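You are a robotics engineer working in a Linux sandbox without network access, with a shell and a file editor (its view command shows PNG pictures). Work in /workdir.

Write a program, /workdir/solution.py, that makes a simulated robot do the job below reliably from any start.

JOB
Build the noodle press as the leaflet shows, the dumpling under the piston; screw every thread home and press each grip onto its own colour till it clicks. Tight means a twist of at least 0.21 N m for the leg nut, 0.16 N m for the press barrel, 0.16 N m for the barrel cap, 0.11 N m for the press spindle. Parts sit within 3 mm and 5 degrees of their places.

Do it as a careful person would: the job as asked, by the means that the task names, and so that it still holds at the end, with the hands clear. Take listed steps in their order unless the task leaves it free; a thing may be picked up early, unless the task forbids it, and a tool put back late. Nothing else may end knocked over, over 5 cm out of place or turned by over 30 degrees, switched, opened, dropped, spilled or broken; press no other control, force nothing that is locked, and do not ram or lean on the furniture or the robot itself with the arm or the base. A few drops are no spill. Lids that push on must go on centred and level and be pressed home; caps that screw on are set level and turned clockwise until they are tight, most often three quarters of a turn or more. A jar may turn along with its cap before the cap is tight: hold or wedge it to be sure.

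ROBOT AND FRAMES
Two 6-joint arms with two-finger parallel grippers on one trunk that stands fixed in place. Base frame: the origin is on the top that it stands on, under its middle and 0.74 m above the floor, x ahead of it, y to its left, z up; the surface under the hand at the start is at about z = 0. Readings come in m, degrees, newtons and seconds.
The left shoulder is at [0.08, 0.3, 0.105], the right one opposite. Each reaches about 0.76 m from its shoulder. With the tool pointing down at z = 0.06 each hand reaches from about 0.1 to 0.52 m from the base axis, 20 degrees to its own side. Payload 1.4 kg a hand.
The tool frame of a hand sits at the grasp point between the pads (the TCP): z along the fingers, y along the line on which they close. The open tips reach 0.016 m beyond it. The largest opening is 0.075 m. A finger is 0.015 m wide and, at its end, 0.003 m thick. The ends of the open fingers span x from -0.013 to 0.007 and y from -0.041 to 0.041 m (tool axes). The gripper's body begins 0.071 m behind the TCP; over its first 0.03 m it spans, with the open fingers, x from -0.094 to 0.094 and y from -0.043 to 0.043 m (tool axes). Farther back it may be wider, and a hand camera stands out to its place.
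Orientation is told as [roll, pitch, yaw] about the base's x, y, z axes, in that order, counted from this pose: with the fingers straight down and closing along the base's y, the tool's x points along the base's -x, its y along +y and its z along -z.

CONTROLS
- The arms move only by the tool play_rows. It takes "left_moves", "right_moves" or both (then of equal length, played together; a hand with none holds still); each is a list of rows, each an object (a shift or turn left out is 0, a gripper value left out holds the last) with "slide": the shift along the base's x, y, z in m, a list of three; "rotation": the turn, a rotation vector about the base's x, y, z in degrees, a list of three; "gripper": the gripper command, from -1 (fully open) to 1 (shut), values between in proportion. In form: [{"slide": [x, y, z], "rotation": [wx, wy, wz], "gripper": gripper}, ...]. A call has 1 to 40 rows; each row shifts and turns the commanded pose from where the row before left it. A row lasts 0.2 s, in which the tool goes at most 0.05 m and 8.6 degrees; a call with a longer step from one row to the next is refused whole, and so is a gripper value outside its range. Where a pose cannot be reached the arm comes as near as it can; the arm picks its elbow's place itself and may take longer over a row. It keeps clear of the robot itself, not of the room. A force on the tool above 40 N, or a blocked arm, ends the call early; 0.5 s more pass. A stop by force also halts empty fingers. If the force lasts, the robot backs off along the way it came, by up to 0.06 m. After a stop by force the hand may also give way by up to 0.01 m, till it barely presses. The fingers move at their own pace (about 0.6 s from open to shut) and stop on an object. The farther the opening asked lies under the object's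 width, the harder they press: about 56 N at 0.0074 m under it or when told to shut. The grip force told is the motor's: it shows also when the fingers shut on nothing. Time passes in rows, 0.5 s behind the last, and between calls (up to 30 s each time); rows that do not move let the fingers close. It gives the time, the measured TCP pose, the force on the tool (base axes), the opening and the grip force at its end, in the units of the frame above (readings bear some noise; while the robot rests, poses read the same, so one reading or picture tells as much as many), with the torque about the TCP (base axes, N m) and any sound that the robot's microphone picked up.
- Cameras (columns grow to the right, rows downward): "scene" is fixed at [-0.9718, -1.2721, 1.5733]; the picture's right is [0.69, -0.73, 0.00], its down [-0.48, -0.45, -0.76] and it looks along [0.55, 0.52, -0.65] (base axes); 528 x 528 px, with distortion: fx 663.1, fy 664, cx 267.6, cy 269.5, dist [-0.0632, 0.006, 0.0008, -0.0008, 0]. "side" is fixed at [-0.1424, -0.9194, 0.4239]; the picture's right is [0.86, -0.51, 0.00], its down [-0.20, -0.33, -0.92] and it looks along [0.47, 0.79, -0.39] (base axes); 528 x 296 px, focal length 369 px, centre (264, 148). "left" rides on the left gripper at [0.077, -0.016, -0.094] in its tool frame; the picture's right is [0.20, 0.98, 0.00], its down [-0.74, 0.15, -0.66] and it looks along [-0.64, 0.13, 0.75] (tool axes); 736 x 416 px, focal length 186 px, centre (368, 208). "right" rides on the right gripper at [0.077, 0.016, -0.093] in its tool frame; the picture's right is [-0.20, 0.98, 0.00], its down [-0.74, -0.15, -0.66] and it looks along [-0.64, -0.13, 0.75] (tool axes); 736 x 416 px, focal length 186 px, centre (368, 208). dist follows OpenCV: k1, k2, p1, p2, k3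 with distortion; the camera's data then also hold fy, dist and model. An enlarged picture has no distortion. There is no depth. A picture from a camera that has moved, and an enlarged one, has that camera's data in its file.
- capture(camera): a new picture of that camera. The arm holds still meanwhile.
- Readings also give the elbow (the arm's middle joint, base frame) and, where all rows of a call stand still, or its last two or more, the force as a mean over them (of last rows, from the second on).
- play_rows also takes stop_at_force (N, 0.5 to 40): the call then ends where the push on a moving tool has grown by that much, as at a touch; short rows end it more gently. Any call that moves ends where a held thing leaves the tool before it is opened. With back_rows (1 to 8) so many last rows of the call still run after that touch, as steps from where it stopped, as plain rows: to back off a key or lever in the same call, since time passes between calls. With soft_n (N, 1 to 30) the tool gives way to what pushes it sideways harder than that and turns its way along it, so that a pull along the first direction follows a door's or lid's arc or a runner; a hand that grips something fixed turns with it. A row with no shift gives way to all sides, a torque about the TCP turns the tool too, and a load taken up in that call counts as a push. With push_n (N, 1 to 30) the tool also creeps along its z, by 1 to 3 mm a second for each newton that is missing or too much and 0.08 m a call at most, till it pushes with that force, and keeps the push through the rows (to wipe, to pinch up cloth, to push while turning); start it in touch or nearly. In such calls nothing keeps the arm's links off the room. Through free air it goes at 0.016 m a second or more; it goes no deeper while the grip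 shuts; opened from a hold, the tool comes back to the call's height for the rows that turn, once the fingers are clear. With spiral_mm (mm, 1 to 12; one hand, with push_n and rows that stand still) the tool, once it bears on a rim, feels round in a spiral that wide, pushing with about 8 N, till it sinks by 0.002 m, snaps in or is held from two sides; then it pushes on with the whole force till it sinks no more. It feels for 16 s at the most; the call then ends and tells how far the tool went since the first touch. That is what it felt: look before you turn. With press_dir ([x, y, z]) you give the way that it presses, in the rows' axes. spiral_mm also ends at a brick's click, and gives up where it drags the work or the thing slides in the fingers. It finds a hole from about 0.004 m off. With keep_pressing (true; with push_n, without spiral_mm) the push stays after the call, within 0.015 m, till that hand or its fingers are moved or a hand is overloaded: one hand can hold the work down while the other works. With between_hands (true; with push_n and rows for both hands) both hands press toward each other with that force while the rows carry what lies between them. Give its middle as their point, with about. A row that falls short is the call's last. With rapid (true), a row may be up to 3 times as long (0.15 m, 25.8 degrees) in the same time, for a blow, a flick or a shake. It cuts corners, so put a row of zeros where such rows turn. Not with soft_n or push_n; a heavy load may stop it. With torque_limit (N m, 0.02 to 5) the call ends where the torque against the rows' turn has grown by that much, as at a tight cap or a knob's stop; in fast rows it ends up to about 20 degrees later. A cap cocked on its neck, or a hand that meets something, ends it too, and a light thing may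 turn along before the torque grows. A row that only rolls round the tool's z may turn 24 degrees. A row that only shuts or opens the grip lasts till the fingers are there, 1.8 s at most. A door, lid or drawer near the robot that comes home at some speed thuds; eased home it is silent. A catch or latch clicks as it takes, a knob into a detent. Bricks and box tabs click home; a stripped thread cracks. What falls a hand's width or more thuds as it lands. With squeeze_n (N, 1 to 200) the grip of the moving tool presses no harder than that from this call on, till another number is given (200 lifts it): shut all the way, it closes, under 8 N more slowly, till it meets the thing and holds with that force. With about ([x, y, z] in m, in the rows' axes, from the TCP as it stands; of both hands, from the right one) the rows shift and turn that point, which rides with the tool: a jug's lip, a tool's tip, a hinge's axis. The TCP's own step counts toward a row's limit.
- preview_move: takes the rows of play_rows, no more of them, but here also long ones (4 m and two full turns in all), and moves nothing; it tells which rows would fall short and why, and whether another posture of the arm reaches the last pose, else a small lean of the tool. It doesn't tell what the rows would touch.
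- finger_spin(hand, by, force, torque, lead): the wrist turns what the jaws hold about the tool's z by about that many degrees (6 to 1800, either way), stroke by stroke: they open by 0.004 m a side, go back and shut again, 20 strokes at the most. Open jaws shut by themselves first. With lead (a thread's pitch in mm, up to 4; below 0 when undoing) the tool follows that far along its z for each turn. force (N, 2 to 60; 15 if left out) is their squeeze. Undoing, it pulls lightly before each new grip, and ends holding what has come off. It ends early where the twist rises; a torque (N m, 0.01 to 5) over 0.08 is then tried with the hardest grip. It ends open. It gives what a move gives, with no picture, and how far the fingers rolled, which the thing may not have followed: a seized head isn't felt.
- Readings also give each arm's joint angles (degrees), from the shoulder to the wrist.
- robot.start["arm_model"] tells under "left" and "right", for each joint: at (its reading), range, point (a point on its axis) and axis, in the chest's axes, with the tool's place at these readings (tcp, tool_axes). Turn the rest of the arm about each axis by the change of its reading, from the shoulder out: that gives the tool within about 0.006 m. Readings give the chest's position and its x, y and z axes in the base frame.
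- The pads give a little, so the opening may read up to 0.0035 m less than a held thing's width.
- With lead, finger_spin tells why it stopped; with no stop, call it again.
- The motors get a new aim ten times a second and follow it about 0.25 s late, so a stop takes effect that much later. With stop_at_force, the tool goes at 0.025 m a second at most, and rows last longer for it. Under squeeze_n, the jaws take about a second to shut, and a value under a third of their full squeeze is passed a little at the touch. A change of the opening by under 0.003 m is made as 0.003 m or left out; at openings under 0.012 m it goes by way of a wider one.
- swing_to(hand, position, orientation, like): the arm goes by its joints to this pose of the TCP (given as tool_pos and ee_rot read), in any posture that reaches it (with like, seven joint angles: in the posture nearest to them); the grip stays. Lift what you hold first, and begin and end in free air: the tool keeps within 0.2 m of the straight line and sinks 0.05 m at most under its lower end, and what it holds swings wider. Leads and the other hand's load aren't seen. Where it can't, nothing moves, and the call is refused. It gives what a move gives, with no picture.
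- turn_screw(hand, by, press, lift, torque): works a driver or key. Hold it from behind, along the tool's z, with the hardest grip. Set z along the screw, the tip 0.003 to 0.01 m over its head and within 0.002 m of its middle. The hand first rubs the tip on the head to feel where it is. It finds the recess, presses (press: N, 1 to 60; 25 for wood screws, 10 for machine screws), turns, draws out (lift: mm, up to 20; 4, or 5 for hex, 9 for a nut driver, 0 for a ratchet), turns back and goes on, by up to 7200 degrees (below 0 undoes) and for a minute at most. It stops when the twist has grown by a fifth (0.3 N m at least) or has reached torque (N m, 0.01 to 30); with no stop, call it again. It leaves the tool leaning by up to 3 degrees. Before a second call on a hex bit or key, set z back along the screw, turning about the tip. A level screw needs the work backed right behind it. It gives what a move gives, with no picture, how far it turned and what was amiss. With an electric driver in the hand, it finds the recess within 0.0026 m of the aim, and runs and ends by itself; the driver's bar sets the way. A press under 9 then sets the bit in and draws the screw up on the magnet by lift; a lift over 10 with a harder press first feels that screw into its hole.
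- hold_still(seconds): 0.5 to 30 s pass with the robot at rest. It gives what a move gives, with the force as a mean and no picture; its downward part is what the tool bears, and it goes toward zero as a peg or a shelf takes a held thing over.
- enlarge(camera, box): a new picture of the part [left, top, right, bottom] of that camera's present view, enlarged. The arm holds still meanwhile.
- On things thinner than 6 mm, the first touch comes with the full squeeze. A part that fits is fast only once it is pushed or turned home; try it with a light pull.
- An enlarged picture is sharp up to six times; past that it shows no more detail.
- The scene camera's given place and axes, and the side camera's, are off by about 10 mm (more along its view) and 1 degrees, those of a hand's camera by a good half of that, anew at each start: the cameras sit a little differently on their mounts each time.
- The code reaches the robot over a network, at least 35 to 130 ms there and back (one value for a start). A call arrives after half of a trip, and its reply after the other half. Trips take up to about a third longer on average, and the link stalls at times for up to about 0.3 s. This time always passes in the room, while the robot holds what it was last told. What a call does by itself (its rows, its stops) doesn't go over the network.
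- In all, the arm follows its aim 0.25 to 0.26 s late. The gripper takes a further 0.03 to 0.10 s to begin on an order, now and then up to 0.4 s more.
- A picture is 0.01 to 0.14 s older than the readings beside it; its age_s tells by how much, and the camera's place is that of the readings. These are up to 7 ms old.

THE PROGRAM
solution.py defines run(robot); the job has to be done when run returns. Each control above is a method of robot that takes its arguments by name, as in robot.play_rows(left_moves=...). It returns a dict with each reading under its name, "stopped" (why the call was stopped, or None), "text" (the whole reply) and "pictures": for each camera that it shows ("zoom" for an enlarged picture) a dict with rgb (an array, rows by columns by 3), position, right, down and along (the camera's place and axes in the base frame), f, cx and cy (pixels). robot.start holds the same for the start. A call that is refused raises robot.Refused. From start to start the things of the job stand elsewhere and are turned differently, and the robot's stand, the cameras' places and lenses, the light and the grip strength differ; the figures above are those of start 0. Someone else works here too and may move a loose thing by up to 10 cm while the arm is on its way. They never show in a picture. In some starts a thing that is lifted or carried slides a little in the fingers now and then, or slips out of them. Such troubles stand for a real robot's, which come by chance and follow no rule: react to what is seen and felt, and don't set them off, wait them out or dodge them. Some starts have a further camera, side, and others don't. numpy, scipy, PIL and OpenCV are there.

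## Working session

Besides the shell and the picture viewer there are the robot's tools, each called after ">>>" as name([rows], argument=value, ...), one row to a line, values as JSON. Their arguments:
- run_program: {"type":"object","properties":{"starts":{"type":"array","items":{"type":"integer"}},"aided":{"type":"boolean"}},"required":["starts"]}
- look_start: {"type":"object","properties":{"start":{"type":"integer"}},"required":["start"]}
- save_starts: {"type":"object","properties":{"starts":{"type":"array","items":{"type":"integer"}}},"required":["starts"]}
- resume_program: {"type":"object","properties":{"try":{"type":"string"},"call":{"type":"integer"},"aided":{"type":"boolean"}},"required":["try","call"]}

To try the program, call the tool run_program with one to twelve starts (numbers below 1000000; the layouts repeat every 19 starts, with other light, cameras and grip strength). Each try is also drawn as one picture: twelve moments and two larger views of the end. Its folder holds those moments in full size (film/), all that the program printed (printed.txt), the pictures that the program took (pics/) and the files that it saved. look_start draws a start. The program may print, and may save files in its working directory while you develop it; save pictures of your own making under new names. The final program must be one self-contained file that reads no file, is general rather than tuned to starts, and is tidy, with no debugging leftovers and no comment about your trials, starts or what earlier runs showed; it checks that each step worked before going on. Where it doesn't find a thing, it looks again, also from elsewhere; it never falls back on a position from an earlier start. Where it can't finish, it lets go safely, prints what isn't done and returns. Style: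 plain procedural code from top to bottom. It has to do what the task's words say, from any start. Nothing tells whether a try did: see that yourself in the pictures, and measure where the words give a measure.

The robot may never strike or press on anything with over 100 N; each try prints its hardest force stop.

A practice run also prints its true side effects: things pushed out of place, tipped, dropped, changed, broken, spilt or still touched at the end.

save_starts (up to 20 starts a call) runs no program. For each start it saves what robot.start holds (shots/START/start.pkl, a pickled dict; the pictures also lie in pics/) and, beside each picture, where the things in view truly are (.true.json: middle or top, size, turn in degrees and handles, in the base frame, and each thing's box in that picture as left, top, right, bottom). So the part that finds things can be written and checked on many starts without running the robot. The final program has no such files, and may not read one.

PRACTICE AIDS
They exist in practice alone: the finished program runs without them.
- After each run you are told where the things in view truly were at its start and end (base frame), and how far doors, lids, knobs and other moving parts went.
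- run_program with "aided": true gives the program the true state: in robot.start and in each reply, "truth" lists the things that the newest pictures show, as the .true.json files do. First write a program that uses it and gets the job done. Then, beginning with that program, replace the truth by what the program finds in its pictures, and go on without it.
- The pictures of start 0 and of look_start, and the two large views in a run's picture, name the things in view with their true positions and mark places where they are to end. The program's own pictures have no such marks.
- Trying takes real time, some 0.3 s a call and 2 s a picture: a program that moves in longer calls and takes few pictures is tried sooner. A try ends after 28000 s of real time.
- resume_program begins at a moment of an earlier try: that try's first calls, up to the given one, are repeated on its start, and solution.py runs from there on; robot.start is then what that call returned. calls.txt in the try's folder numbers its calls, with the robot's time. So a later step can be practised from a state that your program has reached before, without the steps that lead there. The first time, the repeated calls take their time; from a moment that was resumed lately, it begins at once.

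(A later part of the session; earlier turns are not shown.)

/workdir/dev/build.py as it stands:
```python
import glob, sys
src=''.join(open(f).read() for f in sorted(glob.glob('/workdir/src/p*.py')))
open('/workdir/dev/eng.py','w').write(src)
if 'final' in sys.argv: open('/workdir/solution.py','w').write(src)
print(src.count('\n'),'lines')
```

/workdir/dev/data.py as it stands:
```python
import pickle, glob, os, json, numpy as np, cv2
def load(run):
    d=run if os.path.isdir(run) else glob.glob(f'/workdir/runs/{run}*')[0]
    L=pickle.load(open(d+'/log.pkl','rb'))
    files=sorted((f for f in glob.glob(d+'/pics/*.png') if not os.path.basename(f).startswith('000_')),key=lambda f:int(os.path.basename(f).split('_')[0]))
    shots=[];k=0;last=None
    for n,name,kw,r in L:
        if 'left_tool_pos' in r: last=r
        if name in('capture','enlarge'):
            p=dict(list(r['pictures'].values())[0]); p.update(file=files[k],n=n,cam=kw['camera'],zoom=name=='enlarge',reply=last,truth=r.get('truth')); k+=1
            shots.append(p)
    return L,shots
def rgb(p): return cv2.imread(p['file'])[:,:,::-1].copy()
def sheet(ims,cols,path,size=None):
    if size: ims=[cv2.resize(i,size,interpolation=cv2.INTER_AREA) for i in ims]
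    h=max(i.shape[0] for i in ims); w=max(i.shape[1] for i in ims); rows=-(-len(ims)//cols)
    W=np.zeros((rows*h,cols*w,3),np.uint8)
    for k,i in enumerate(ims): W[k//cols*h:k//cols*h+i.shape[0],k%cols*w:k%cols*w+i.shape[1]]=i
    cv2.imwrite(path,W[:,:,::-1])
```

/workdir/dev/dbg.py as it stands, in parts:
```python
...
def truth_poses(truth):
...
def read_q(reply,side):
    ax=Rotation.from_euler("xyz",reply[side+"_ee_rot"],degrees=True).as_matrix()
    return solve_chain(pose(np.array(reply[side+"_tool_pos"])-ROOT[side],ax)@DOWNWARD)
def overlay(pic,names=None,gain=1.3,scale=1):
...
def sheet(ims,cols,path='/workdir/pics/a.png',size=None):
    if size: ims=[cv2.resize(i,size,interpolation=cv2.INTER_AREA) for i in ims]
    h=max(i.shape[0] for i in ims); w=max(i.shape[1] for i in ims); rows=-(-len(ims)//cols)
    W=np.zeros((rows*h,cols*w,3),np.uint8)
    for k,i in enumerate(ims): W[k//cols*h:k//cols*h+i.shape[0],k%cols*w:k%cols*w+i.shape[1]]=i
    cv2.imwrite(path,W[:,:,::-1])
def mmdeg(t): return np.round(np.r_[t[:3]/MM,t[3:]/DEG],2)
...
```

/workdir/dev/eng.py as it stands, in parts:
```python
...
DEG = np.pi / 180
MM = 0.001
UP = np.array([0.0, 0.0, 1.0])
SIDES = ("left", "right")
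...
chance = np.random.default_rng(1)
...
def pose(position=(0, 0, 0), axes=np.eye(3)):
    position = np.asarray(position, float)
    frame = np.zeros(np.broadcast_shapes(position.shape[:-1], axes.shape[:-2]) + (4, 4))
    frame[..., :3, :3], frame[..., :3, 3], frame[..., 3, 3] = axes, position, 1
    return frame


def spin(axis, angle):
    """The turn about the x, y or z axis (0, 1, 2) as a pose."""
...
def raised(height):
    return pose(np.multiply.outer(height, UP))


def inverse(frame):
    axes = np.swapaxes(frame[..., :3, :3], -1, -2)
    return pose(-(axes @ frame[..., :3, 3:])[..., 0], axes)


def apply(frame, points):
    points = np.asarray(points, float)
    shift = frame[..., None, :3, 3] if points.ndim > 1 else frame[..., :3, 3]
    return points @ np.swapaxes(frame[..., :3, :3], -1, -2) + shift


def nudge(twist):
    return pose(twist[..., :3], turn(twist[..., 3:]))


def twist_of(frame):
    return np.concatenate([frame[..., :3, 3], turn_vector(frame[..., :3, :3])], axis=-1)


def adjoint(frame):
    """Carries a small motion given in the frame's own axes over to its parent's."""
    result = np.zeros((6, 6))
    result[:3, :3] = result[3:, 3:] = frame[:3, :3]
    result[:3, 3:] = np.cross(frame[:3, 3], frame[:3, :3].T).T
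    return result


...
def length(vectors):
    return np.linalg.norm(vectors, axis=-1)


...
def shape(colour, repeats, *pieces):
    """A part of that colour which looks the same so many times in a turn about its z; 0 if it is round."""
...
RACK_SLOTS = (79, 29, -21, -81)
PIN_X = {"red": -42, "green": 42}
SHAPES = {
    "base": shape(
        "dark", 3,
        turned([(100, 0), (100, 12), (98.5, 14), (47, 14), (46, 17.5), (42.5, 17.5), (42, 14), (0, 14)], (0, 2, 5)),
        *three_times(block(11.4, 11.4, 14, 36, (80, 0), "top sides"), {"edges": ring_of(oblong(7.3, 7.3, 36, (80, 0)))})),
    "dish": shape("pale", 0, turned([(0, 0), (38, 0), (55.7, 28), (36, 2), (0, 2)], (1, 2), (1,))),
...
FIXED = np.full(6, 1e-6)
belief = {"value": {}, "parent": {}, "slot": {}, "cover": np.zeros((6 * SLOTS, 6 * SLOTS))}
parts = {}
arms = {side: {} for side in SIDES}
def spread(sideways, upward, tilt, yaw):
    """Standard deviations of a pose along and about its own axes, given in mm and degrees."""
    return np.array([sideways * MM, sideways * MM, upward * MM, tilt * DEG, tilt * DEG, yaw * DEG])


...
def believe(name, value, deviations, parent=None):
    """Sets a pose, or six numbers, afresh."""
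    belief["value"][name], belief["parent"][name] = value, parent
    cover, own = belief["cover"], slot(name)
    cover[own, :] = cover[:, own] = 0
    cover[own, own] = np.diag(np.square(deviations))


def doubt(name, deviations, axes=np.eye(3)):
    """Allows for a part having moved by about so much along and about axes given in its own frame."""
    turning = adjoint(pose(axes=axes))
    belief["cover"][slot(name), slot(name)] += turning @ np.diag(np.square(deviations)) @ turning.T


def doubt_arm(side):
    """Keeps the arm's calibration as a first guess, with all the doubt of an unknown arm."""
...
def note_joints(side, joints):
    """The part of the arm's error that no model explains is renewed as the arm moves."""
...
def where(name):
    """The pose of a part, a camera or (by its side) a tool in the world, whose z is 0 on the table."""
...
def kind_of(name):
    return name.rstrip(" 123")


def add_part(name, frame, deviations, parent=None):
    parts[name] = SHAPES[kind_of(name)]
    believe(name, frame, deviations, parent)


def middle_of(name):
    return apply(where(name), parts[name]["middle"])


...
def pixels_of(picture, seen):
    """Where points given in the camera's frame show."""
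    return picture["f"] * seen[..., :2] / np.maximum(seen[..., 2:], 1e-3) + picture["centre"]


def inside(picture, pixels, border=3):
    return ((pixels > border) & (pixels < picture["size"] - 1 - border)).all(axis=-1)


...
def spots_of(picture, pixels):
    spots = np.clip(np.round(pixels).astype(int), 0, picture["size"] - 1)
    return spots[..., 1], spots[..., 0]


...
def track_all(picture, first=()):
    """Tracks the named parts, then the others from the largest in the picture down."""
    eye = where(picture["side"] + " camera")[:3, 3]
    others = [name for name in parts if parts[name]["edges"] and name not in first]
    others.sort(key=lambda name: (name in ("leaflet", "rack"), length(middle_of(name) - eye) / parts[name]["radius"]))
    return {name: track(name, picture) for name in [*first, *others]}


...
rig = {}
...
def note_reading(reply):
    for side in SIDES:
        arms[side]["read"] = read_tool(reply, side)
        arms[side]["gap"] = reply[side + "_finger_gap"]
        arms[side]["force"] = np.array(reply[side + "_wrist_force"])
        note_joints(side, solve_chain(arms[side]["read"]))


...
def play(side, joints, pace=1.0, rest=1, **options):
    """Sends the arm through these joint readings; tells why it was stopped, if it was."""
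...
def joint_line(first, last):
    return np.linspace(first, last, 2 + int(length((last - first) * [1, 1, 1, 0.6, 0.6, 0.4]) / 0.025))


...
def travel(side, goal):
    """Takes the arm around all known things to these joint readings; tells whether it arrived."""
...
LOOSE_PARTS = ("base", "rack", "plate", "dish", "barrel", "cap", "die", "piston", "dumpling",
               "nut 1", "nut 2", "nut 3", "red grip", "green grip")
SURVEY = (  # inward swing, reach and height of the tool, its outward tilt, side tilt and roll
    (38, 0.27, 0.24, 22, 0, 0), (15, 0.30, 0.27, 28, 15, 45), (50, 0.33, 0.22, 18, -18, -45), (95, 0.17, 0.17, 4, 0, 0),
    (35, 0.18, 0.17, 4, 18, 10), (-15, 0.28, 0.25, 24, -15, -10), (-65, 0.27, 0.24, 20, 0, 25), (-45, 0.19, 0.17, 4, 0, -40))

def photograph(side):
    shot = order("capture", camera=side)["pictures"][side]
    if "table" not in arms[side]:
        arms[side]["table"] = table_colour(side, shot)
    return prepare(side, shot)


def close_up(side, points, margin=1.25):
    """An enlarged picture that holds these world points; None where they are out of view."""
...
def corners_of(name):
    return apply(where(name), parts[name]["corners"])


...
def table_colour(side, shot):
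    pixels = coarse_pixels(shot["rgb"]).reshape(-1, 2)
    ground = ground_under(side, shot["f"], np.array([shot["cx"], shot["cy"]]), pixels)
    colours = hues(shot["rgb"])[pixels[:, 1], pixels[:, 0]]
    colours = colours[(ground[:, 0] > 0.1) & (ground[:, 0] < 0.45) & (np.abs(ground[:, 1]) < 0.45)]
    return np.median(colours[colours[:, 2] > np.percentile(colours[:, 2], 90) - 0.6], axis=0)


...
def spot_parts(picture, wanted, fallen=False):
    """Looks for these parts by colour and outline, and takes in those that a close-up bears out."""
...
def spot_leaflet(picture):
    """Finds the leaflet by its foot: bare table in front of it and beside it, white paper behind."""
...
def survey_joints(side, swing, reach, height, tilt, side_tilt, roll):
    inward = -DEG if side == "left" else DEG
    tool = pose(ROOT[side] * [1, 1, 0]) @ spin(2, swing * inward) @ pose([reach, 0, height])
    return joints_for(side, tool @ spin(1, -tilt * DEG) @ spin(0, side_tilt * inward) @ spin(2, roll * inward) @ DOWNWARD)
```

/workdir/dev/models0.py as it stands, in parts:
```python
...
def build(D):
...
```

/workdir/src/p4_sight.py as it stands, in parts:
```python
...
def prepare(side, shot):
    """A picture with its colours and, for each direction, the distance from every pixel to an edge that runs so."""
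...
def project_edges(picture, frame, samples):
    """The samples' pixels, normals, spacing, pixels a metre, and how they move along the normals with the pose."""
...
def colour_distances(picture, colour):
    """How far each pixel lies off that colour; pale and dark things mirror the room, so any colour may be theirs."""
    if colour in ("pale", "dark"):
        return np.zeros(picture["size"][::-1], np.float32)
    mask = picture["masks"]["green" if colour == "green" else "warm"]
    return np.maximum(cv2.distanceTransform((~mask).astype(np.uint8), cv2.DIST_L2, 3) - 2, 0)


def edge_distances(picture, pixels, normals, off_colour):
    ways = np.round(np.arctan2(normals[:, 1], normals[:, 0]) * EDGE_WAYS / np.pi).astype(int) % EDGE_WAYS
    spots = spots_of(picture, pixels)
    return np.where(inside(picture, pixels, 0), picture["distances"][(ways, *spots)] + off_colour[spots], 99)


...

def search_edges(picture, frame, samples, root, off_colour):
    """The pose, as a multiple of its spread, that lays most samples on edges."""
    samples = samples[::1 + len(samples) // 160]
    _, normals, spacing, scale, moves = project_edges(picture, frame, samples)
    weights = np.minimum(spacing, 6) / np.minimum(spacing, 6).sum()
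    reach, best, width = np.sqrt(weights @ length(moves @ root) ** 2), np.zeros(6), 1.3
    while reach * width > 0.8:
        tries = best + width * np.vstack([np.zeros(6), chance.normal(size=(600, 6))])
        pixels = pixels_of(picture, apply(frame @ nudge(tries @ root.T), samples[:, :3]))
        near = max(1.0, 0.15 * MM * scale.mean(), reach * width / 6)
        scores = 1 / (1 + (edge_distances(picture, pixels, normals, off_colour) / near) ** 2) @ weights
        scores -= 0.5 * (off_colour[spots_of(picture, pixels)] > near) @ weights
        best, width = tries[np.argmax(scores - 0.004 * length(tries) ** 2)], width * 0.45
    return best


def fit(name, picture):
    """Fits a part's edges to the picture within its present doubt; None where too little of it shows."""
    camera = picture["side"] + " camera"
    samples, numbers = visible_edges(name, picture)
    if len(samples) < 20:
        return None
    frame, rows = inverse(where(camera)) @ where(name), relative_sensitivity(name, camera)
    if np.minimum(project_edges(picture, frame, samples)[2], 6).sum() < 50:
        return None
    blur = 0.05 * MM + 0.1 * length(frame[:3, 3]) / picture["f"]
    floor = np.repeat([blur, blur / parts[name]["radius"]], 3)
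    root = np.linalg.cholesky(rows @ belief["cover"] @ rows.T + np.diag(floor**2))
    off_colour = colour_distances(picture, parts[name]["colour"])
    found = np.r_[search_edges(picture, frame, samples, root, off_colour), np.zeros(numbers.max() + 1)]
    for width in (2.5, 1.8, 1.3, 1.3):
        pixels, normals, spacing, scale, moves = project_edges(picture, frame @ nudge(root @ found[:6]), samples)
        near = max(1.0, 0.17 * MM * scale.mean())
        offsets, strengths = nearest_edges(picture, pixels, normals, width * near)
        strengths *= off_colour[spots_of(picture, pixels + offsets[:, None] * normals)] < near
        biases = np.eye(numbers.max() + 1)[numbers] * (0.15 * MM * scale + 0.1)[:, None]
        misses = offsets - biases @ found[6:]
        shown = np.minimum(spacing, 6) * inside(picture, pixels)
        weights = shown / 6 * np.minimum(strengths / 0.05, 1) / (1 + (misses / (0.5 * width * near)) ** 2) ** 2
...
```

```bash
cd /workdir/src; python - <<'E'
s=open('p6_finding.py').read()
s=s.replace('(95, 0.17, 0.17, 4, 0, 0),','(68, 0.17, 0.17, 6, 0, 30),').replace('(35, 0.18, 0.17, 4, 18, 10)','(35, 0.18, 0.17, 7, 18, 0)').replace('(-45, 0.19, 0.17, 4, 0, -40)','(-45, 0.19, 0.17, 6, 0, -40)')
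s+='''

def fill_rack(picture):
    """Finds the legs and the spindle in the rack, whichever way round the rack and the spindle's bar stand."""
    if "rack" not in parts or "spindle" in parts or rig.get("rack filled"):
        return
    zoomed = close_up(picture["side"], np.vstack([corners_of("rack"), corners_of("rack") + 0.08 * UP]), 1.1) or picture
    rack = belief["value"]["rack"]
    guesses = [(way, way @ pose([0, RACK_SLOTS[3] * MM, 6 * MM]) @ bar)
               for way in rack @ spin(2, np.array([0, np.pi])) for bar in spin(2, np.array([0, np.pi]))]
    scores = [pin_colours(zoomed, spindle) for _, spindle in guesses]
    if max(scores) > 1.0:
        way, spindle = guesses[np.argmax(scores)]
        believe("rack", way, spread(2, 0.05, 0.05, 1))
        add_part("spindle", inverse(way) @ spindle, spread(1, 0.2, 1, 2), "rack")
        for number, y in enumerate(RACK_SLOTS[:3], 1):
            add_part(f"leg {number}", pose([0, y * MM, 6 * MM]), spread(1, 0.2, 0.3, 2), "rack")
        rig["rack filled"] = True
        track_all(zoomed, ["rack"])


def pin_colours(picture, spindle):
    """From 0 to 2: how much red and green shows where a spindle at this pose has its red and its green pin."""
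    total = 0.0
    for colour, x in PIN_X.items():
        seen = apply(inverse(where(picture["side"] + " camera")) @ spindle, np.array([(x, 0, z) for z in range(62, 78)]) * MM)
        pixels = pixels_of(picture, seen)
        off = cv2.distanceTransform((~picture["masks"][colour]).astype(np.uint8), cv2.DIST_L2, 3)[spots_of(picture, pixels)]
        total += np.mean(inside(picture, pixels) & (off < 4 * MM * picture["f"] / seen[:, 2]))
    return total


def look_round(side, wanted, fallen=False):
    """One wide picture: corrects the belief and looks for what is missing."""
    picture = photograph(side)
    track_all(picture)
    if "leaflet" not in parts:
        spot_leaflet(picture)
    spot_parts(picture, wanted, fallen)
    fill_rack(picture)
    return picture


def survey(side):
    """Calibrates an arm on the things that it finds as it looks over its half of the table."""
    for number, view in enumerate(SURVEY):
        if travel(side, survey_joints(side, *view)):
            picture = look_round(side, LOOSE_PARTS)
            if number == 0:
                doubt_arm(side)
                track_all(picture)
            zoomed = close_up(side, corners_of("base"), 1.1) if "base" in parts else None
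            if zoomed:
                track_all(zoomed, ["base"])


def wake(robot):
    """Takes the first readings and lifts both hands above everything that stands on the table."""
    rig["robot"] = robot
    for side in SIDES:
        doubt_arm(side)
    note_reading(robot.start)
    add_part("pole", pose(), FIXED)
    for side in SIDES:
        arms[side]["command"] = arms[side]["read"]
        swing = arms[side]["joints"][0] / DEG * (-1 if side == "left" else 1)
        play(side, joint_line(arms[side]["joints"], survey_joints(side, swing, 0.3, 0.2, 15, 0, 0))[1:])
'''
open('p6_finding.py','w').write(s)
E
cat > ../dev/harness.py <<'E'
import sys, time, pickle, traceback, os
from dbg import *
import eng
H={'n':0,'log':[],'truth':{},'t0':time.time(),'verbose':False,'last':None}
_order=eng.order
def order(control,**kw):
    t=time.time()
    H['n']+=1
    r=_order(control,**kw); H['wait']=H.get('wait',0)+time.time()-t
    if r.get('truth'): H['truth']=r['truth']
    d={k:v for k,v in r.items() if k not in('pictures',)}
    d['pictures']={c:{a:b for a,b in p.items() if a!='rgb'} for c,p in r.get('pictures',{}).items()}
    H['log'].append((H['n'],control,kw,d))
    if 'left_tool_pos' in r: H['last']=r
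    if r.get('stopped'): print('   [%d] stopped: %s'%(H['n'],r['stopped']))
    return r
eng.order=order
def state(): return dict(belief=belief,parts=list(parts),arms=arms,rig={k:v for k,v in rig.items() if k!='robot'},n=H['n'])
def checkpoint(label):
    pickle.dump(state(),open('ck_%d.pkl'%H['n'],'wb'))
    print('== [%d] %s  sim %.0f real %.0f (waiting %.0f)'%(H['n'],label,H['last']['t'] if H['last'] else 0,time.time()-H['t0'],H.get('wait',0)))
def restore(run,n,robot=None):
    import glob
    s=pickle.load(open(glob.glob(f'/workdir/runs/{run}*/ck_{n}.pkl')[0],'rb'))
    belief.update(s['belief']); parts.clear(); parts.update({k:SHAPES[kind_of(k)] for k in s['parts']})
    for k in SIDES: arms[k].clear(); arms[k].update(s['arms'][k])
    rig.update(s['rig']); rig['robot']=robot; H['n']=s['n']
def dump(): pickle.dump(H['log'],open('log.pkl','wb'))
def compare(truth):
    for n,T in truth_poses(truth).items():
        c=[m for m in parts if kind_of(m)==kind_of(n)]
        if not c: print('  MISSING',n,T[:3,3]); continue
        mid=apply(T,SHAPES[kind_of(n)]['middle']); m=min(c,key=lambda m:length(middle_of(m)-mid)); d=(middle_of(m)-mid)/MM
        if length(d)>5: print('  OFF',n,m,d.round(1),T[:3,3])
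    print('  missing:',[n for n in LOOSE_PARTS+('leaflet','spindle') if n not in parts])
def guard(work):
    def run(robot):
        try: work(robot)
        except Exception: traceback.print_exc(file=sys.stdout)
        finally: checkpoint('end'); dump()
    return run
def save(pic,name,**kw): cv2.imwrite(name+'.png',overlay(pic,**kw)[:,:,::-1])
E
cat > ../solution.py <<'E'
import sys; sys.path.insert(0,'/workdir/dev')
from harness import *
def work(robot):
    wake(robot)
    for s in ('right','left'): survey(s)
    compare(robot.start['truth'])
    for s in SIDES: print(s,*[np.round(belief['value'][s+' '+k]/DEG,2) for k in('offsets','sag','play')])
run=guard(work)
E
cd ../dev; python build.py
```

```text
1166 lines
```

>>> run_program(starts=[0,1,8], aided=true)

```text
start 0: the program ran to its end; ended at 66 s after 104 calls; force stops 0; side effects: none; picture: runs/008_start0/film.png
truly, at the start (base frame, m): press base middle [0.271, -0.11, 0.018], turned -90.0 degrees; noodle dish middle [0.197, 0.315, 0.014], turned 89.0 degrees; press leg middle [0.377, -0.289, 0.054], turned -90.0 degrees; press leg middle [0.377, -0.339, 0.054], turned -90.0 degrees; press leg middle [0.377, -0.389, 0.054], turned -90.0 degrees; press top plate middle [0.161, 0.113, 0.009], turned -107.0 degrees; noodle die middle [0.176, -0.401, 0.008], turned -166.0 degrees; rice dumpling middle [0.484, 0.149, 0.02], turned 95.0 degrees; press piston middle [0.246, -0.279, 0.015], turned -157.0 degrees; leg nut middle [0.416, -0.161, 0.007], turned 70.0 degrees; leg nut middle [0.004, -0.213, 0.007], turned 132.0 degrees; leg nut middle [0.032, -0.11, 0.007], turned -141.0 degrees; press barrel middle [0.343, 0.299, 0.039], turned 100.0 degrees; barrel cap middle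 [0.2, -0.536, 0.014], turned -172.0 degrees; press spindle middle [0.377, -0.449, 0.046], turned 0.0 degrees; red spindle grip middle [0.272, -0.39, 0.011], turned -85.0 degrees
truly, at the end (base frame, m): press base middle [0.271, -0.11, 0.018], turned -90.0 degrees; noodle dish middle [0.197, 0.315, 0.014], turned 89.0 degrees; press leg middle [0.377, -0.289, 0.054], turned -90.0 degrees; press leg middle [0.377, -0.339, 0.054], turned -90.0 degrees; press leg middle [0.377, -0.389, 0.054], turned -90.0 degrees; press top plate middle [0.161, 0.113, 0.009], turned -107.0 degrees; noodle die middle [0.176, -0.401, 0.008], turned -166.0 degrees; rice dumpling middle [0.484, 0.149, 0.02], turned 95.0 degrees; press piston middle [0.246, -0.279, 0.015], turned -157.0 degrees; leg nut middle [0.416, -0.161, 0.007], turned 70.0 degrees; leg nut middle [0.004, -0.213, 0.007], turned 132.0 degrees; leg nut middle [0.032, -0.11, 0.007], turned -141.0 degrees; press barrel middle [0.343, 0.299, 0.039], turned 100.0 degrees; barrel cap middle [0.2, -0.536, 0.014], turned -172.0 degrees; press spindle middle [0.377, -0.449, 0.046], turned 0.0 degrees; red spindle grip middle [0.272, -0.39, 0.011], turned -85.0 degrees
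  OFF base base [ 4.9 -3.3  0.1] [ 0.271 -0.11   0.   ]
  OFF dish dish [  3.1 -17.5  -0. ] [0.197 0.315 0.   ]
  OFF leg 2 leg 2 [ 6.2 -3.1  1.7] [ 0.377 -0.339  0.006]
  OFF leg 3 leg 3 [11.7  1.   2.1] [ 0.377 -0.389  0.006]
  OFF plate plate [-22.3  19.3  -0. ] [0.142 0.119 0.   ]
  MISSING die [ 0.176 -0.401  0.   ]
  MISSING dumpling [0.484 0.149 0.   ]
  OFF piston piston [ 7.5 -5.8 -0.3] [ 0.246 -0.279  0.   ]
  OFF nut 1 nut 1 [ 1.9 -6.7 -0.1] [ 0.416 -0.161  0.   ]
  OFF nut 2 nut 2 [30.4 93.8 -0. ] [ 0.004 -0.213  0.   ]
  OFF nut 3 nut 2 [ 2.4 -9.2 -0. ] [ 0.032 -0.11   0.   ]
  MISSING cap [ 0.2   -0.536  0.   ]
  OFF spindle spindle [14.1  0.9  3.2] [ 0.377 -0.449  0.006]
  OFF red grip red grip [ 8.7 -6.2  0.1] [ 0.271 -0.376  0.01 ]
  missing: ['cap', 'die', 'dumpling', 'nut 3']
left [ 0.19 -0.23  1.14  2.35  2.07 -0.51] [ 0.   -0.    0.07  0.36  0.35  0.  ] [-0.04 -0.    0.01  0.   -0.08  0.19]
right [ 0.02 -0.15 -0.1  -0.64 -0.43 -0.53] [ 0.    0.01  0.06  0.68  0.51 -0.  ] [-0.02 -0.   -0.    0.06  0.16  0.16]
== [104] end  sim 65 real 104 (waiting 84)

start 1: the program ran to its end; ended at 60 s after 77 calls; force stops 0; side effects: none; picture: runs/008_start1/film.png
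truly, at the start (base frame, m): press base middle [0.33, 0.227, 0.018], turned -90.0 degrees; noodle dish middle [0.086, 0.532, 0.014], turned 18.0 degrees; press leg middle [0.493, 0.078, 0.054], turned -106.0 degrees; press leg middle [0.48, 0.03, 0.054], turned -106.0 degrees; press leg middle [0.466, -0.018, 0.054], turned -106.0 degrees; press top plate middle [0.398, 0.486, 0.009], turned -20.0 degrees; noodle die middle [0.152, 0.097, 0.008], turned 25.0 degrees; rice dumpling middle [0.482, 0.177, 0.018], turned -75.0 degrees; press piston middle [0.252, -0.169, 0.015], turned -20.0 degrees; leg nut middle [0.405, -0.14, 0.007], turned 93.0 degrees; leg nut middle [0.183, -0.036, 0.007], turned 163.0 degrees; leg nut middle [0.302, 0.04, 0.007], turned -86.0 degrees; press barrel middle [0.322, 0.705, 0.039], turned -150.0 degrees; barrel cap middle [0.102, 0.003, 0.014], turned 93.0 degrees; press spindle middle [0.449, -0.076, 0.046], turned -16.0 degrees; red spindle grip middle [0.237, 0.378, 0.011], turned -88.0 degrees
truly, at the end (base frame, m): press base middle [0.33, 0.227, 0.018], turned -90.0 degrees; noodle dish middle [0.086, 0.532, 0.014], turned 18.0 degrees; press leg middle [0.493, 0.078, 0.054], turned -106.0 degrees; press leg middle [0.48, 0.03, 0.054], turned -106.0 degrees; press leg middle [0.466, -0.018, 0.054], turned -106.0 degrees; press top plate middle [0.398, 0.486, 0.009], turned -20.0 degrees; noodle die middle [0.152, 0.097, 0.008], turned 25.0 degrees; rice dumpling middle [0.482, 0.177, 0.018], turned -75.0 degrees; press piston middle [0.252, -0.169, 0.015], turned -20.0 degrees; leg nut middle [0.405, -0.14, 0.007], turned 93.0 degrees; leg nut middle [0.183, -0.036, 0.007], turned 163.0 degrees; leg nut middle [0.302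, 0.04, 0.007], turned -86.0 degrees; press barrel middle [0.322, 0.705, 0.039], turned -150.0 degrees; barrel cap middle [0.102, 0.003, 0.014], turned 93.0 degrees; press spindle middle [0.449, -0.076, 0.046], turned -16.0 degrees; red spindle grip middle [0.237, 0.378, 0.011], turned -88.0 degrees
  OFF base base [21.1 -0.4 -0.2] [0.33  0.227 0.   ]
  OFF dish dish [23.3  2.3  0. ] [0.086 0.532 0.   ]
  OFF leg 1 leg 1 [15.4 -2.3 -0.3] [0.493 0.078 0.006]
  OFF leg 2 leg 2 [13.1 -1.8 -0.1] [0.48  0.03  0.006]
  OFF leg 3 leg 3 [12.3 -1.2  0.3] [ 0.466 -0.018  0.006]
  MISSING plate [0.391 0.467 0.   ]
  OFF die die [19.5  1.4 -0.1] [0.152 0.097 0.   ]
  OFF dumpling dumpling [23.8 -8.8 -2.3] [0.482 0.177 0.   ]
  OFF piston piston [16.1  2.6  0. ] [ 0.252 -0.169  0.   ]
  OFF nut 1 nut 1 [19.5  2.4 -0. ] [ 0.405 -0.14   0.   ]
  OFF nut 2 nut 3 [18.6  2.9  0. ] [ 0.183 -0.036  0.   ]
  OFF nut 3 nut 2 [19.8 -0.1 -0.1] [0.302 0.04  0.   ]
  MISSING barrel [0.322 0.705 0.   ]
  OFF cap cap [19.2  3.1 -0.1] [0.102 0.003 0.   ]
  OFF spindle spindle [11.6  1.2  1.2] [ 0.449 -0.076  0.006]
  OFF red grip red grip [21.7 -0.2  0.1] [0.237 0.392 0.01 ]
  missing: ['plate', 'barrel']
left [-0.59  0.05  0.7  -0.67  0.52  0.76] [ 0.    0.06  0.04  0.55  0.13 -0.  ] [-0.11  0.    0.    0.   -0.18  0.15]
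right [-0.54  0.15 -1.17  2.41  1.63  0.43] [ 0.    0.    0.03  0.37  0.36 -0.  ] [-0.03  0.   -0.01  0.   -0.05  0.2 ]
== [77] end  sim 60 real 80 (waiting 66)

start 8: the program ran to its end; ended at 71 s after 106 calls; force stops 0; side effects: none; picture: runs/008_start8/film.png
truly, at the start (base frame, m): press base middle [0.183, -0.01, 0.018], turned -13.0 degrees; noodle dish middle [0.259, 0.495, 0.014], turned 80.0 degrees; press leg middle [0.437, -0.056, 0.054], turned -100.0 degrees; press leg middle [0.429, -0.106, 0.054], turned -100.0 degrees; press leg middle [0.421, -0.155, 0.054], turned -100.0 degrees; press top plate middle [0.23, 0.254, 0.009], turned -168.0 degrees; noodle die middle [0.294, -0.248, 0.008], turned 36.0 degrees; rice dumpling middle [0.421, 0.221, 0.018], turned 17.0 degrees; press piston middle [0.388, -0.388, 0.015], turned 59.0 degrees; leg nut middle [0.251, -0.42, 0.007], turned -34.0 degrees; leg nut middle [0.39, 0.105, 0.007], turned -152.0 degrees; leg nut middle [0.289, -0.362, 0.007], turned 78.0 degrees; press barrel middle [0.611, 0.433, 0.039], turned 106.0 degrees; barrel cap middle [0.613, -0.283, 0.014], turned 179.0 degrees; press spindle middle [0.411, -0.214, 0.046], turned -10.0 degrees; red spindle grip middle [0.528, -0.198, 0.011], turned 35.0 degrees
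truly, at the end (base frame, m): press base middle [0.183, -0.01, 0.018], turned -13.0 degrees; noodle dish middle [0.259, 0.495, 0.014], turned 80.0 degrees; press leg middle [0.437, -0.056, 0.054], turned -100.0 degrees; press leg middle [0.429, -0.106, 0.054], turned -100.0 degrees; press leg middle [0.421, -0.155, 0.054], turned -100.0 degrees; press top plate middle [0.23, 0.254, 0.009], turned -168.0 degrees; noodle die middle [0.294, -0.248, 0.008], turned 36.0 degrees; rice dumpling middle [0.421, 0.221, 0.018], turned 17.0 degrees; press piston middle [0.388, -0.388, 0.015], turned 59.0 degrees; leg nut middle [0.251, -0.42, 0.007], turned -34.0 degrees; leg nut middle [0.39, 0.105, 0.007], turned -152.0 degrees; leg nut middle [0.289, -0.362, 0.007], turned 78.0 degrees; press barrel middle [0.611, 0.433, 0.039], turned 106.0 degrees; barrel cap middle [0.613, -0.283, 0.014], turned 179.0 degrees; press spindle middle [0.411, -0.214, 0.046], turned -10.0 degrees; red spindle grip middle [0.528, -0.198, 0.011], turned 35.0 degrees
  OFF base base [-12.4 -29.    1.4] [ 0.183 -0.01   0.   ]
  OFF dish dish [ 24.6 -38.2   0. ] [0.259 0.495 0.   ]
  OFF leg 1 leg 1 [-17.7 -51.7  -2.1] [ 0.437 -0.056  0.006]
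  OFF leg 2 leg 1 [-9.7 -1.7 -2.1] [ 0.429 -0.106  0.006]
  OFF leg 3 leg 2 [-16.7  -0.3  -0.6] [ 0.421 -0.155  0.006]
  MISSING plate [0.226 0.274 0.   ]
  MISSING die [ 0.294 -0.248  0.   ]
  OFF dumpling dumpling [  5.3 -49.3  -0.5] [0.421 0.221 0.   ]
  OFF piston piston [-124.9   91.5    0. ] [ 0.388 -0.388  0.   ]
  OFF nut 1 nut 1 [330.9  82.8  -0. ] [ 0.251 -0.42   0.   ]
  OFF nut 2 nut 3 [ -5.8 -47.2  -0. ] [0.39  0.105 0.   ]
  OFF nut 3 nut 1 [292.9  24.8  -0. ] [ 0.289 -0.362  0.   ]
  OFF barrel barrel [ 23.2 -62.    0.2] [0.611 0.433 0.   ]
  OFF cap cap [-8.6 -7.3  0. ] [ 0.613 -0.283  0.   ]
  OFF spindle spindle [-31.7 -46.9  -0.7] [ 0.411 -0.214  0.006]
  OFF red grip red grip [-39.2 -67.6   0. ] [ 0.517 -0.206  0.01 ]
  missing: ['plate', 'die']
left [-1.81  0.02 -0.85  4.57 -1.54  1.86] [ 0.    0.11  0.08 -0.15  0.42  0.  ] [-0.04  0.   -0.    0.01  0.03  0.  ]
right [-1.71 -3.13 -0.87  3.08 -2.36  0.39] [0.   0.05 0.05 0.43 0.38 0.  ] [-0.03 -0.03 -0.    0.    0.05 -0.02]
== [106] end  sim 71 real 106 (waiting 86)
```

```bash
cd /workdir/dev
cat > replay.py <<'E'
from dbg import *
import data, eng
R={}
def stops(run):
    L,sh=data.load(run); out=[]
    for p in sh:
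        if not p['zoom']: out.append({'wide':p,'zooms':[],'reply':p['reply'],'side':p['cam']})
        else: out[-1]['zooms'].append(p)
    return L,out
def crop(p,box):
    w=R['stop']['wide']; k=736/(box[2]-box[0]); f=w['f']*k; cx=(w['cx']-box[0])*k; cy=(w['cy']-box[1])*k
    out=None
    for q in [w]+sorted(R['stop']['zooms'],key=lambda z:z['f']):
        s=f/q['f']; M=np.array([[s,0,cx-.5-s*(q['cx']-.5)],[0,s,cy-.5-s*(q['cy']-.5)]])
        src=q.setdefault('rgb',None); src=q['rgb']=data.rgb(q) if src is None else src
        if s<0.7: src=cv2.GaussianBlur(src,(0,0),0.35/s)
        im=cv2.warpAffine(src,M,(736,416),flags=cv2.INTER_CUBIC,borderMode=cv2.BORDER_REPLICATE)
        m=cv2.warpAffine(np.ones(src.shape[:2],np.uint8),M,(736,416),flags=cv2.INTER_NEAREST)
        out=im if out is None else np.where(m[...,None]>0,im,out)
    return {'rgb':out,'f':f,'cx':cx,'cy':cy}
def order(control,**kw):
    R['calls']=R.get('calls',0)+1
    if control=='capture': w=R['stop']['wide']; return {'pictures':{kw['camera']:w|{'rgb':data.rgb(w)}}}
    if control=='enlarge': return {'pictures':{'zoom':crop(None,kw['box'])}}
eng.order=order
def go(stop):
    R['stop']=stop; note_reading(stop['reply'])
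def reset():
    for k in('value','parent','slot'): belief[k].clear()
    belief['cover']=np.zeros_like(belief['cover']); parts.clear(); rig.clear(); R['calls']=0
    for s in SIDES: arms[s].clear(); doubt_arm(s)
    add_part('pole',pose(),FIXED)
E
cat > t6.py <<'E'
from replay import *
import sys
L,S=stops(sys.argv[1]); reset(); ims=[]
_try=eng.try_part
def tp(name,frame,tip,pic,fallen):
    r=_try(name,frame,tip,pic,fallen); print('    try',name,frame[:3,3],r and '%.2f %.1f %d'%(r['match'],r['surprise'],r['extent']),r and mmdeg(r['change'])); return r
eng.try_part=tp
for i,s in enumerate(S[:int(sys.argv[2])]):
    go(s); print(i,s['side'])
    pic=look_round(s['side'],LOOSE_PARTS)
    if i%8==0: doubt_arm(s['side']); track_all(pic)
    z=close_up(s['side'],corners_of('base'),1.1) if 'base' in parts else None
    if z: print('   ',{k:round(v,2) for k,v in track_all(z,['base']).items() if v is not None})
    ims.append(overlay(pic))
sheet(ims,2)
E
python t6.py 008_start8 4
```

```text
0 right
    try base [ 0.195 -0.041  0.   ] 0.52 2.4 859 [-10.77  11.37  -4.67  -0.34   2.11   3.32]
    try rack [ 0.398 -0.184  0.   ] 0.57 3.4 1262 [-10.42   1.7  -16.2    2.59   0.96   0.51]
    try rack [ 0.398 -0.184  0.   ] 0.56 1.2 1279 [ 3.49 -0.63 -6.66 -0.78 -0.4   1.62]
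    try red grip [ 0.482 -0.257  0.01 ] 0.60 1.1 492 [ 1.36 -0.54 -1.41  0.34  3.11  0.08]
    try red grip [ 0.507 -0.243  0.01 ] 0.53 1.1 474 [-2.75 -0.64  2.36 -0.31  3.67 -0.09]
    try cap [ 0.565 -0.339  0.   ] 0.42 1.5 1009 [ 2.54  1.85 -0.73  0.07  0.02 -8.72]
    try nut 1 [0.381 0.063 0.   ] 0.61 0.8 427 [-1.07  1.74 -0.1   0.02  0.27  3.19]
    try dumpling [0.423 0.183 0.   ] 0.49 1.1 730 [-4.67 -6.41  0.56  1.38 -1.41 -1.68]
    try piston [0.433 0.198 0.   ] 0.23 1.2 559 [ 6.58  7.66  0.04 -0.02 -0.02 -0.27]
    try die [0.435 0.198 0.   ] 0.27 1.4 795 [ 4.84  2.81 -1.56 -0.32  0.21  0.96]
    try dumpling [ 0.431 -0.272  0.   ] 0.19 4.0 969 [-29.77   2.52  -1.7   -3.92  -5.07  -4.93]
    try piston [ 0.444 -0.275  0.   ] 0.17 3.7 829 [-30.02   6.42   0.04  -0.18   0.02  -1.7 ]
    try dish [ 0.199 -0.022  0.   ] 0.21 1.5 397 [  9.38 -10.14   0.59   0.04   0.1    0.16]
    try dumpling [ 0.27  -0.283  0.   ] 0.45 1.2 296 [-4.73  4.16  0.03  0.1  -4.86 -1.46]
    try piston [ 0.274 -0.288  0.   ] 0.44 0.6 293 [-3.14  3.91 -0.04 -0.03  0.03 -0.29]
    try dumpling [ 0.344 -0.427  0.   ] 0.40 1.1 504 [-5.98  6.3  -0.6  -1.48  0.92  0.53]
    try piston [ 0.352 -0.439  0.   ] 0.63 1.2 518 [-3.51  4.84  1.16 -0.12  0.16 -0.22]
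    try die [ 0.349 -0.438  0.   ] 0.30 0.9 504 [-4.8   3.7  -0.42  0.14  0.01  0.48]
1 right
    try base [ 0.167 -0.044  0.   ] 0.68 1.2 1475 [ 0.6   3.21  1.26  0.27  0.01 -1.82]
    try cap [ 0.571 -0.344  0.   ] 0.46 2.1 931 [-6.58 -3.53 -0.81 -0.02  0.3  -6.25]
    {'base': np.float64(0.64), 'nut 1': np.float64(0.72)}
2 right
    try nut 2 [ 0.574 -0.342  0.   ] 0.62 2.8 327 [10.75 11.15  0.28 -0.05 -0.13  0.19]
    try cap [ 0.573 -0.34   0.   ] 0.70 4.1 773 [ 8.11  9.22 -2.38 -0.18  0.58 -9.85]
    try nut 2 [ 0.25  -0.411  0.   ] 0.46 2.1 681 [ 7.06  3.41  0.04 -0.04  0.37 -6.25]
    try green grip [ 0.222 -0.205  0.01 ] 0.66 1.5 691 [-0.77  0.58 -2.35 -0.29  5.41 -0.05]
    try green grip [ 0.198 -0.219  0.01 ] 0.16 1.5 573 [-2.3   0.07  2.55  0.34  5.31 -0.01]
    try dumpling [ 0.545 -0.17   0.   ] 0.33 3.4 532 [ 8.86 11.71  0.6  -6.48  7.43 -1.16]
    try die [ 0.559 -0.17   0.   ] 0.45 3.3 632 [-3.85 18.14 -0.02 -0.04 -0.02 -0.36]
    try dumpling [0.418 0.175 0.   ] 0.48 2.8 973 [-13.81  -1.76   1.03  -1.53  -0.94  -9.66]
    try die [0.431 0.185 0.   ] 0.23 2.3 1001 [-8.4  10.18 -0.01 -0.03 -0.02 -1.3 ]
    try dumpling [ 0.258 -0.287  0.   ] 0.33 1.4 1100 [-0.11  7.   -0.42 -0.93 -2.08  1.58]
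    try die [ 0.265 -0.298  0.   ] 0.54 2.1 1071 [ 0.51  8.58  0.49 -0.01  0.2   2.4 ]
    try dumpling [0.305 0.455 0.   ] 0.33 3.4 455 [-17.66  -8.34  -2.66   6.41   0.16   4.01]
    try die [0.308 0.474 0.   ] 0.29 2.8 325 [-16.94  -3.28  -0.22   0.01  -0.01  -9.91]
    {'base': np.float64(0.69), 'spindle': np.float64(0.87), 'leg 1': np.float64(0.87), 'leg 2': np.float64(0.86), 'leg 3': np.float64(0.81), 'cap': np.float64(0.82), 'piston': np.float64(0.84), 'green grip': np.float64(0.91), 'nut 1': np.float64(0.9), 'red grip': np.float64(0.14), 'leaflet': np.float64(0.8), 'rack': np.float64(0.61)}
3 right
    try dumpling [ 0.412  0.185 -0.   ] 0.54 2.9 620 [  1.57 -13.15  -0.59   4.04  -0.97   1.35]
    try die [0.426 0.207 0.   ] 0.31 2.2 579 [11.2  -1.14  0.74  0.1  -0.14 -0.36]
    try dumpling [-0.046 -0.042 -0.   ] 0.27 3.9 797 [ 6.53 17.82  0.54 -5.02 -6.51  5.6 ]
    try die [-0.053 -0.034  0.   ] 0.25 2.0 753 [ 1.29 10.86  0.19 -0.07  0.05  0.14]
    try dish [-0.024 -0.027 -0.   ] 0.39 2.5 427 [11.33 -8.82 -0.14  0.11 -0.04  3.54]
    try dumpling [ 0.554 -0.15  -0.   ] 0.34 2.4 680 [-2.08  6.62  0.73 -0.13  8.44  5.57]
    try die [ 0.576 -0.146  0.   ] 0.23 1.5 653 [-6.85  1.85 -0.28 -0.02  0.    0.43]
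    try dish [ 0.565 -0.158 -0.   ] 0.45 1.6 321 [-4.14 -7.45 -0.4  -0.04  0.12 -0.04]
    {'base': np.float64(0.62), 'nut 1': np.float64(0.71)}
```

View /workdir/pics/a.png

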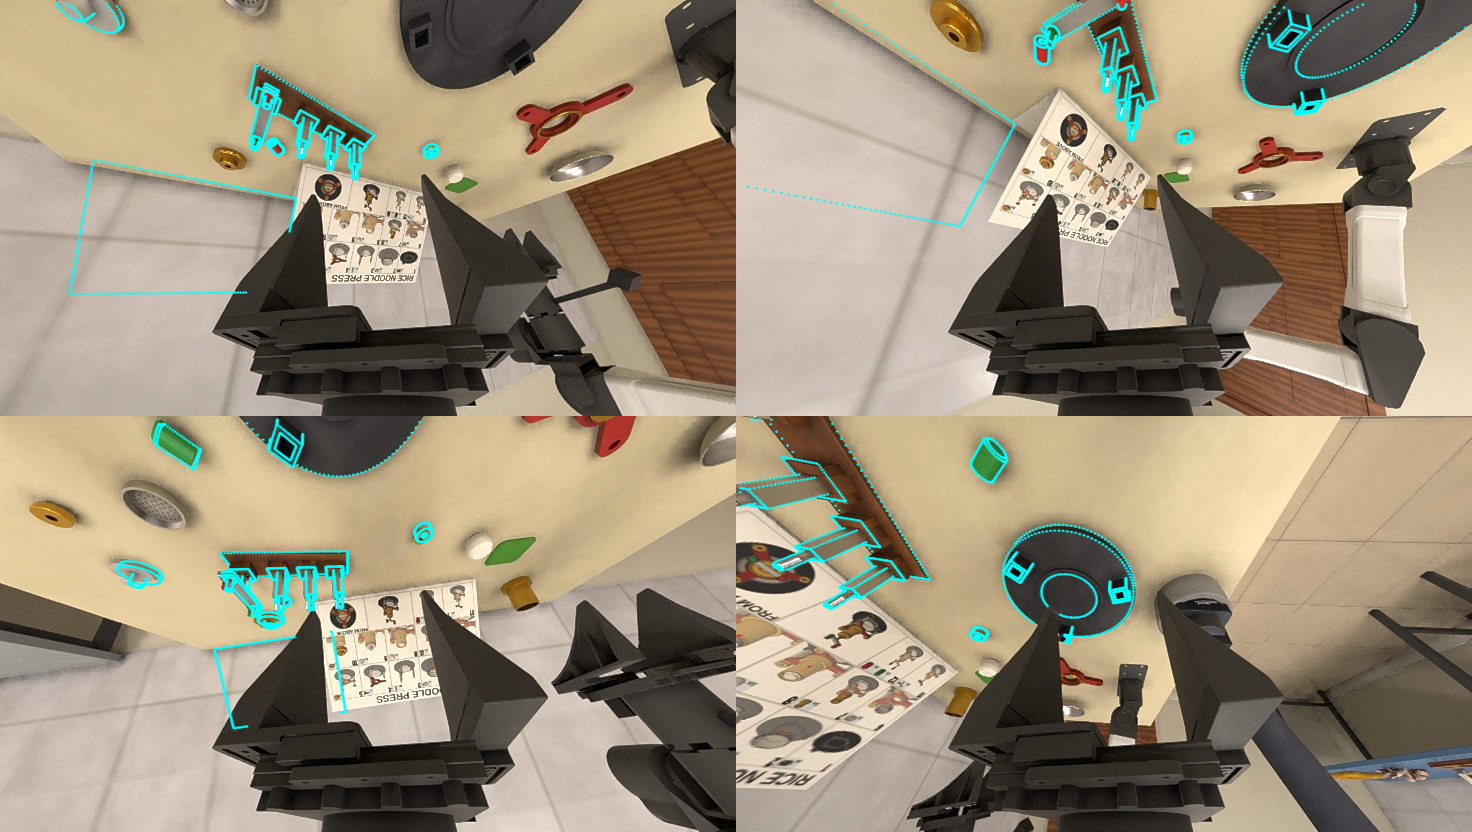

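```bash
cd /workdir/src; python - <<'E'
s=open('p4_sight.py').read()
a=s.index('def search_edges'); b=s.index('def fit(name')
s=s[:a]+'''def search_edges(picture, frame, samples, root, off_colour):
    """The pose, as a multiple of its spread, that lays most samples on edges."""
    samples = samples[::1 + len(samples) // 160]
    _, normals, spacing, scale, moves = project_edges(picture, frame, samples)
    weights = np.minimum(spacing, 6) / np.minimum(spacing, 6).sum()
    finest = max(1.0, 0.15 * MM * scale.mean())
    best, width = np.zeros(6), 1.5 * np.eye(6)
    for _ in range(12):
        reach = np.sqrt(weights @ length(moves @ root @ width) ** 2)
        if reach < finest:
            break
        tries = best + np.vstack([np.zeros(6), chance.normal(size=(500, 6))]) @ width.T
        pixels = pixels_of(picture, apply(frame @ nudge(tries @ root.T), samples[:, :3]))
        near = max(finest, reach / 6)
        scores = 1 / (1 + (edge_distances(picture, pixels, normals, off_colour) / near) ** 2) @ weights
        scores -= 0.5 * (off_colour[spots_of(picture, pixels)] > near) @ weights + 0.004 * length(tries) ** 2
        elite = tries[np.argsort(-scores)[:20]]
        best = elite[0]
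        width = np.linalg.cholesky(0.7 * np.cov(elite.T) + 0.08 * width @ width.T)
    return best


'''+s[b:]
s=s.replace('for width in (2.5, 1.8, 1.3, 1.3):','for width in (3.0, 2.2, 1.7, 1.3, 1.3):')
s=s.replace('''pale and dark things mirror the room, so any colour may be theirs."""
    if colour in ("pale", "dark"):
        return np.zeros(picture["size"][::-1], np.float32)
    mask = picture["masks"]["green" if colour == "green" else "warm"]''','''pale things mirror the room, so any colour may be theirs."""
    if colour == "pale":
        return np.zeros(picture["size"][::-1], np.float32)
    mask = picture["masks"][{"green": "green", "dark": "pale"}.get(colour, "warm")]''')
open('p4_sight.py','w').write(s)
E
cd ../dev; python build.py; cat > t7.py <<'E'
from dbg import *
import data, time, collections, copy, sys, os
L,sh=data.load('005')
for s in SIDES: doubt_arm(s); arms[s]['gap']=.075
def at(p):
    for s in SIDES: note_joints(s,read_q(p['reply'],s))
    if 'table' not in arms[p['cam']]: arms[p['cam']]['table']=table_colour(p['cam'],p|{'rgb':data.rgb(p)})
    return prepare(p['cam'],p|{'rgb':data.rgb(p)})
tr=truth_poses(L[0][3]['truth']); tr['red grip']=tr['red grip']@raised(.028)@spin(0,np.pi)
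for n,T in tr.items(): add_part(n,T,spread(2,0.05,0.05,2) if 'grip' not in n else np.array([.05*MM,3*MM,3*MM,5*DEG,.1*DEG,1*DEG]))
doubt('dumpling',spread(0,2,6,0))
add_part('rack',pose([.377,-.368,0]),spread(3,.05,.05,2)); add_part('leaflet',pose([.48,-.168,0]),spread(5,3,1,1)); add_part('pole',pose(),FIXED)
res=collections.defaultdict(list); rng=np.random.default_rng(0); tt=[]
for i,p in enumerate(sh):
    pic=at(p); m=track_all(pic,['base'])
    if i<6 or 72<=i<78: continue
    keep=copy.deepcopy(belief)
    for n in parts:
        if (m.get(n) or 0)<.55 or n in('leaflet',) or 'leg' in n: continue
        f0=fit(n,pic)
        if not f0 or f0['extent']<(600 if n=='base' else 250): continue
        cam=p['cam']+' camera'; rel=inverse(where(cam))@where(n)
        if n=='base':
            s=p['cam']; belief['value'][s+' offsets']=keep['value'][s+' offsets']+rng.normal(size=6)*[.5,.5,.5,2.5,2.5,2]*DEG; doubt_arm(s)
        else:
            d=spread(5,.05,.05,6); R=where(n)[:3,:3].T; doubt(n,d,R); belief['value'][n]=belief['value'][n]@nudge(adjoint(pose(axes=R))@(d*rng.normal(size=6)))
        t=time.time(); f=fit(n,pic); tt.append(time.time()-t)
        if f:
            new=inverse(where(cam))@where(n)@nudge(f['change']); e=twist_of(inverse(rel)@new)
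            res[kind_of(n),p['zoom']].append((length(e[:3])<(3 if n=='base' else 1.5)*MM,f['match'],f0['match']))
        belief.update(copy.deepcopy(keep))
print('fit time',np.mean(tt))
for k in sorted(res):
    a=np.array(res[k]); ok=a[:,0]>0; print(k,len(a),'ok %.2f'%ok.mean(),'match ok',np.percentile(a[ok,1],[5,50]),'bad',np.sort(a[~ok,1])[::-1][:6])
pickle.dump(dict(belief=belief,parts=list(parts),arms=arms),open('b005.pkl','wb'))
E
python t7.py
```

```text
1172 lines
fit time 0.027374035800731947
('barrel', False) 28 ok 0.86 match ok [0.722 0.801] bad [0.943 0.934 0.9   0.861]
('barrel', True) 17 ok 1.00 match ok [0.719 0.827] bad []
('base', False) 32 ok 0.84 match ok [0.686 0.813] bad [0.772 0.699 0.692 0.659 0.631]
('base', True) 20 ok 0.70 match ok [0.674 0.738] bad [0.731 0.667 0.602 0.591 0.468 0.448]
('cap', False) 17 ok 1.00 match ok [0.827 0.928] bad []
('cap', True) 5 ok 1.00 match ok [0.778 0.795] bad []
('die', False) 17 ok 0.94 match ok [0.654 0.778] bad [0.691]
('die', True) 7 ok 1.00 match ok [0.733 0.859] bad []
('dish', False) 20 ok 0.70 match ok [0.775 0.96 ] bad [1.    0.908 0.905 0.852 0.839 0.739]
('dish', True) 13 ok 0.62 match ok [0.687 0.856] bad [0.947 0.86  0.804 0.706 0.633]
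('dumpling', False) 6 ok 1.00 match ok [0.637 0.828] bad []
('dumpling', True) 5 ok 1.00 match ok [0.574 0.594] bad []
('nut', True) 2 ok 1.00 match ok [0.726 0.736] bad []
('piston', False) 11 ok 1.00 match ok [0.696 0.856] bad []
('piston', True) 14 ok 1.00 match ok [0.71  0.852] bad []
('plate', False) 33 ok 0.91 match ok [0.776 0.871] bad [0.867 0.845 0.772]
('plate', True) 19 ok 1.00 match ok [0.743 0.846] bad []
('rack', False) 29 ok 0.69 match ok [0.665 0.786] bad [0.846 0.835 0.764 0.74  0.739 0.737]
('rack', True) 19 ok 0.74 match ok [0.607 0.711] bad [0.907 0.716 0.655 0.625 0.572]
('red grip', True) 7 ok 1.00 match ok [0.924 0.959] bad []
('spindle', False) 23 ok 0.96 match ok [0.738 0.853] bad [0.89]
('spindle', True) 15 ok 1.00 match ok [0.784 0.908] bad []
```

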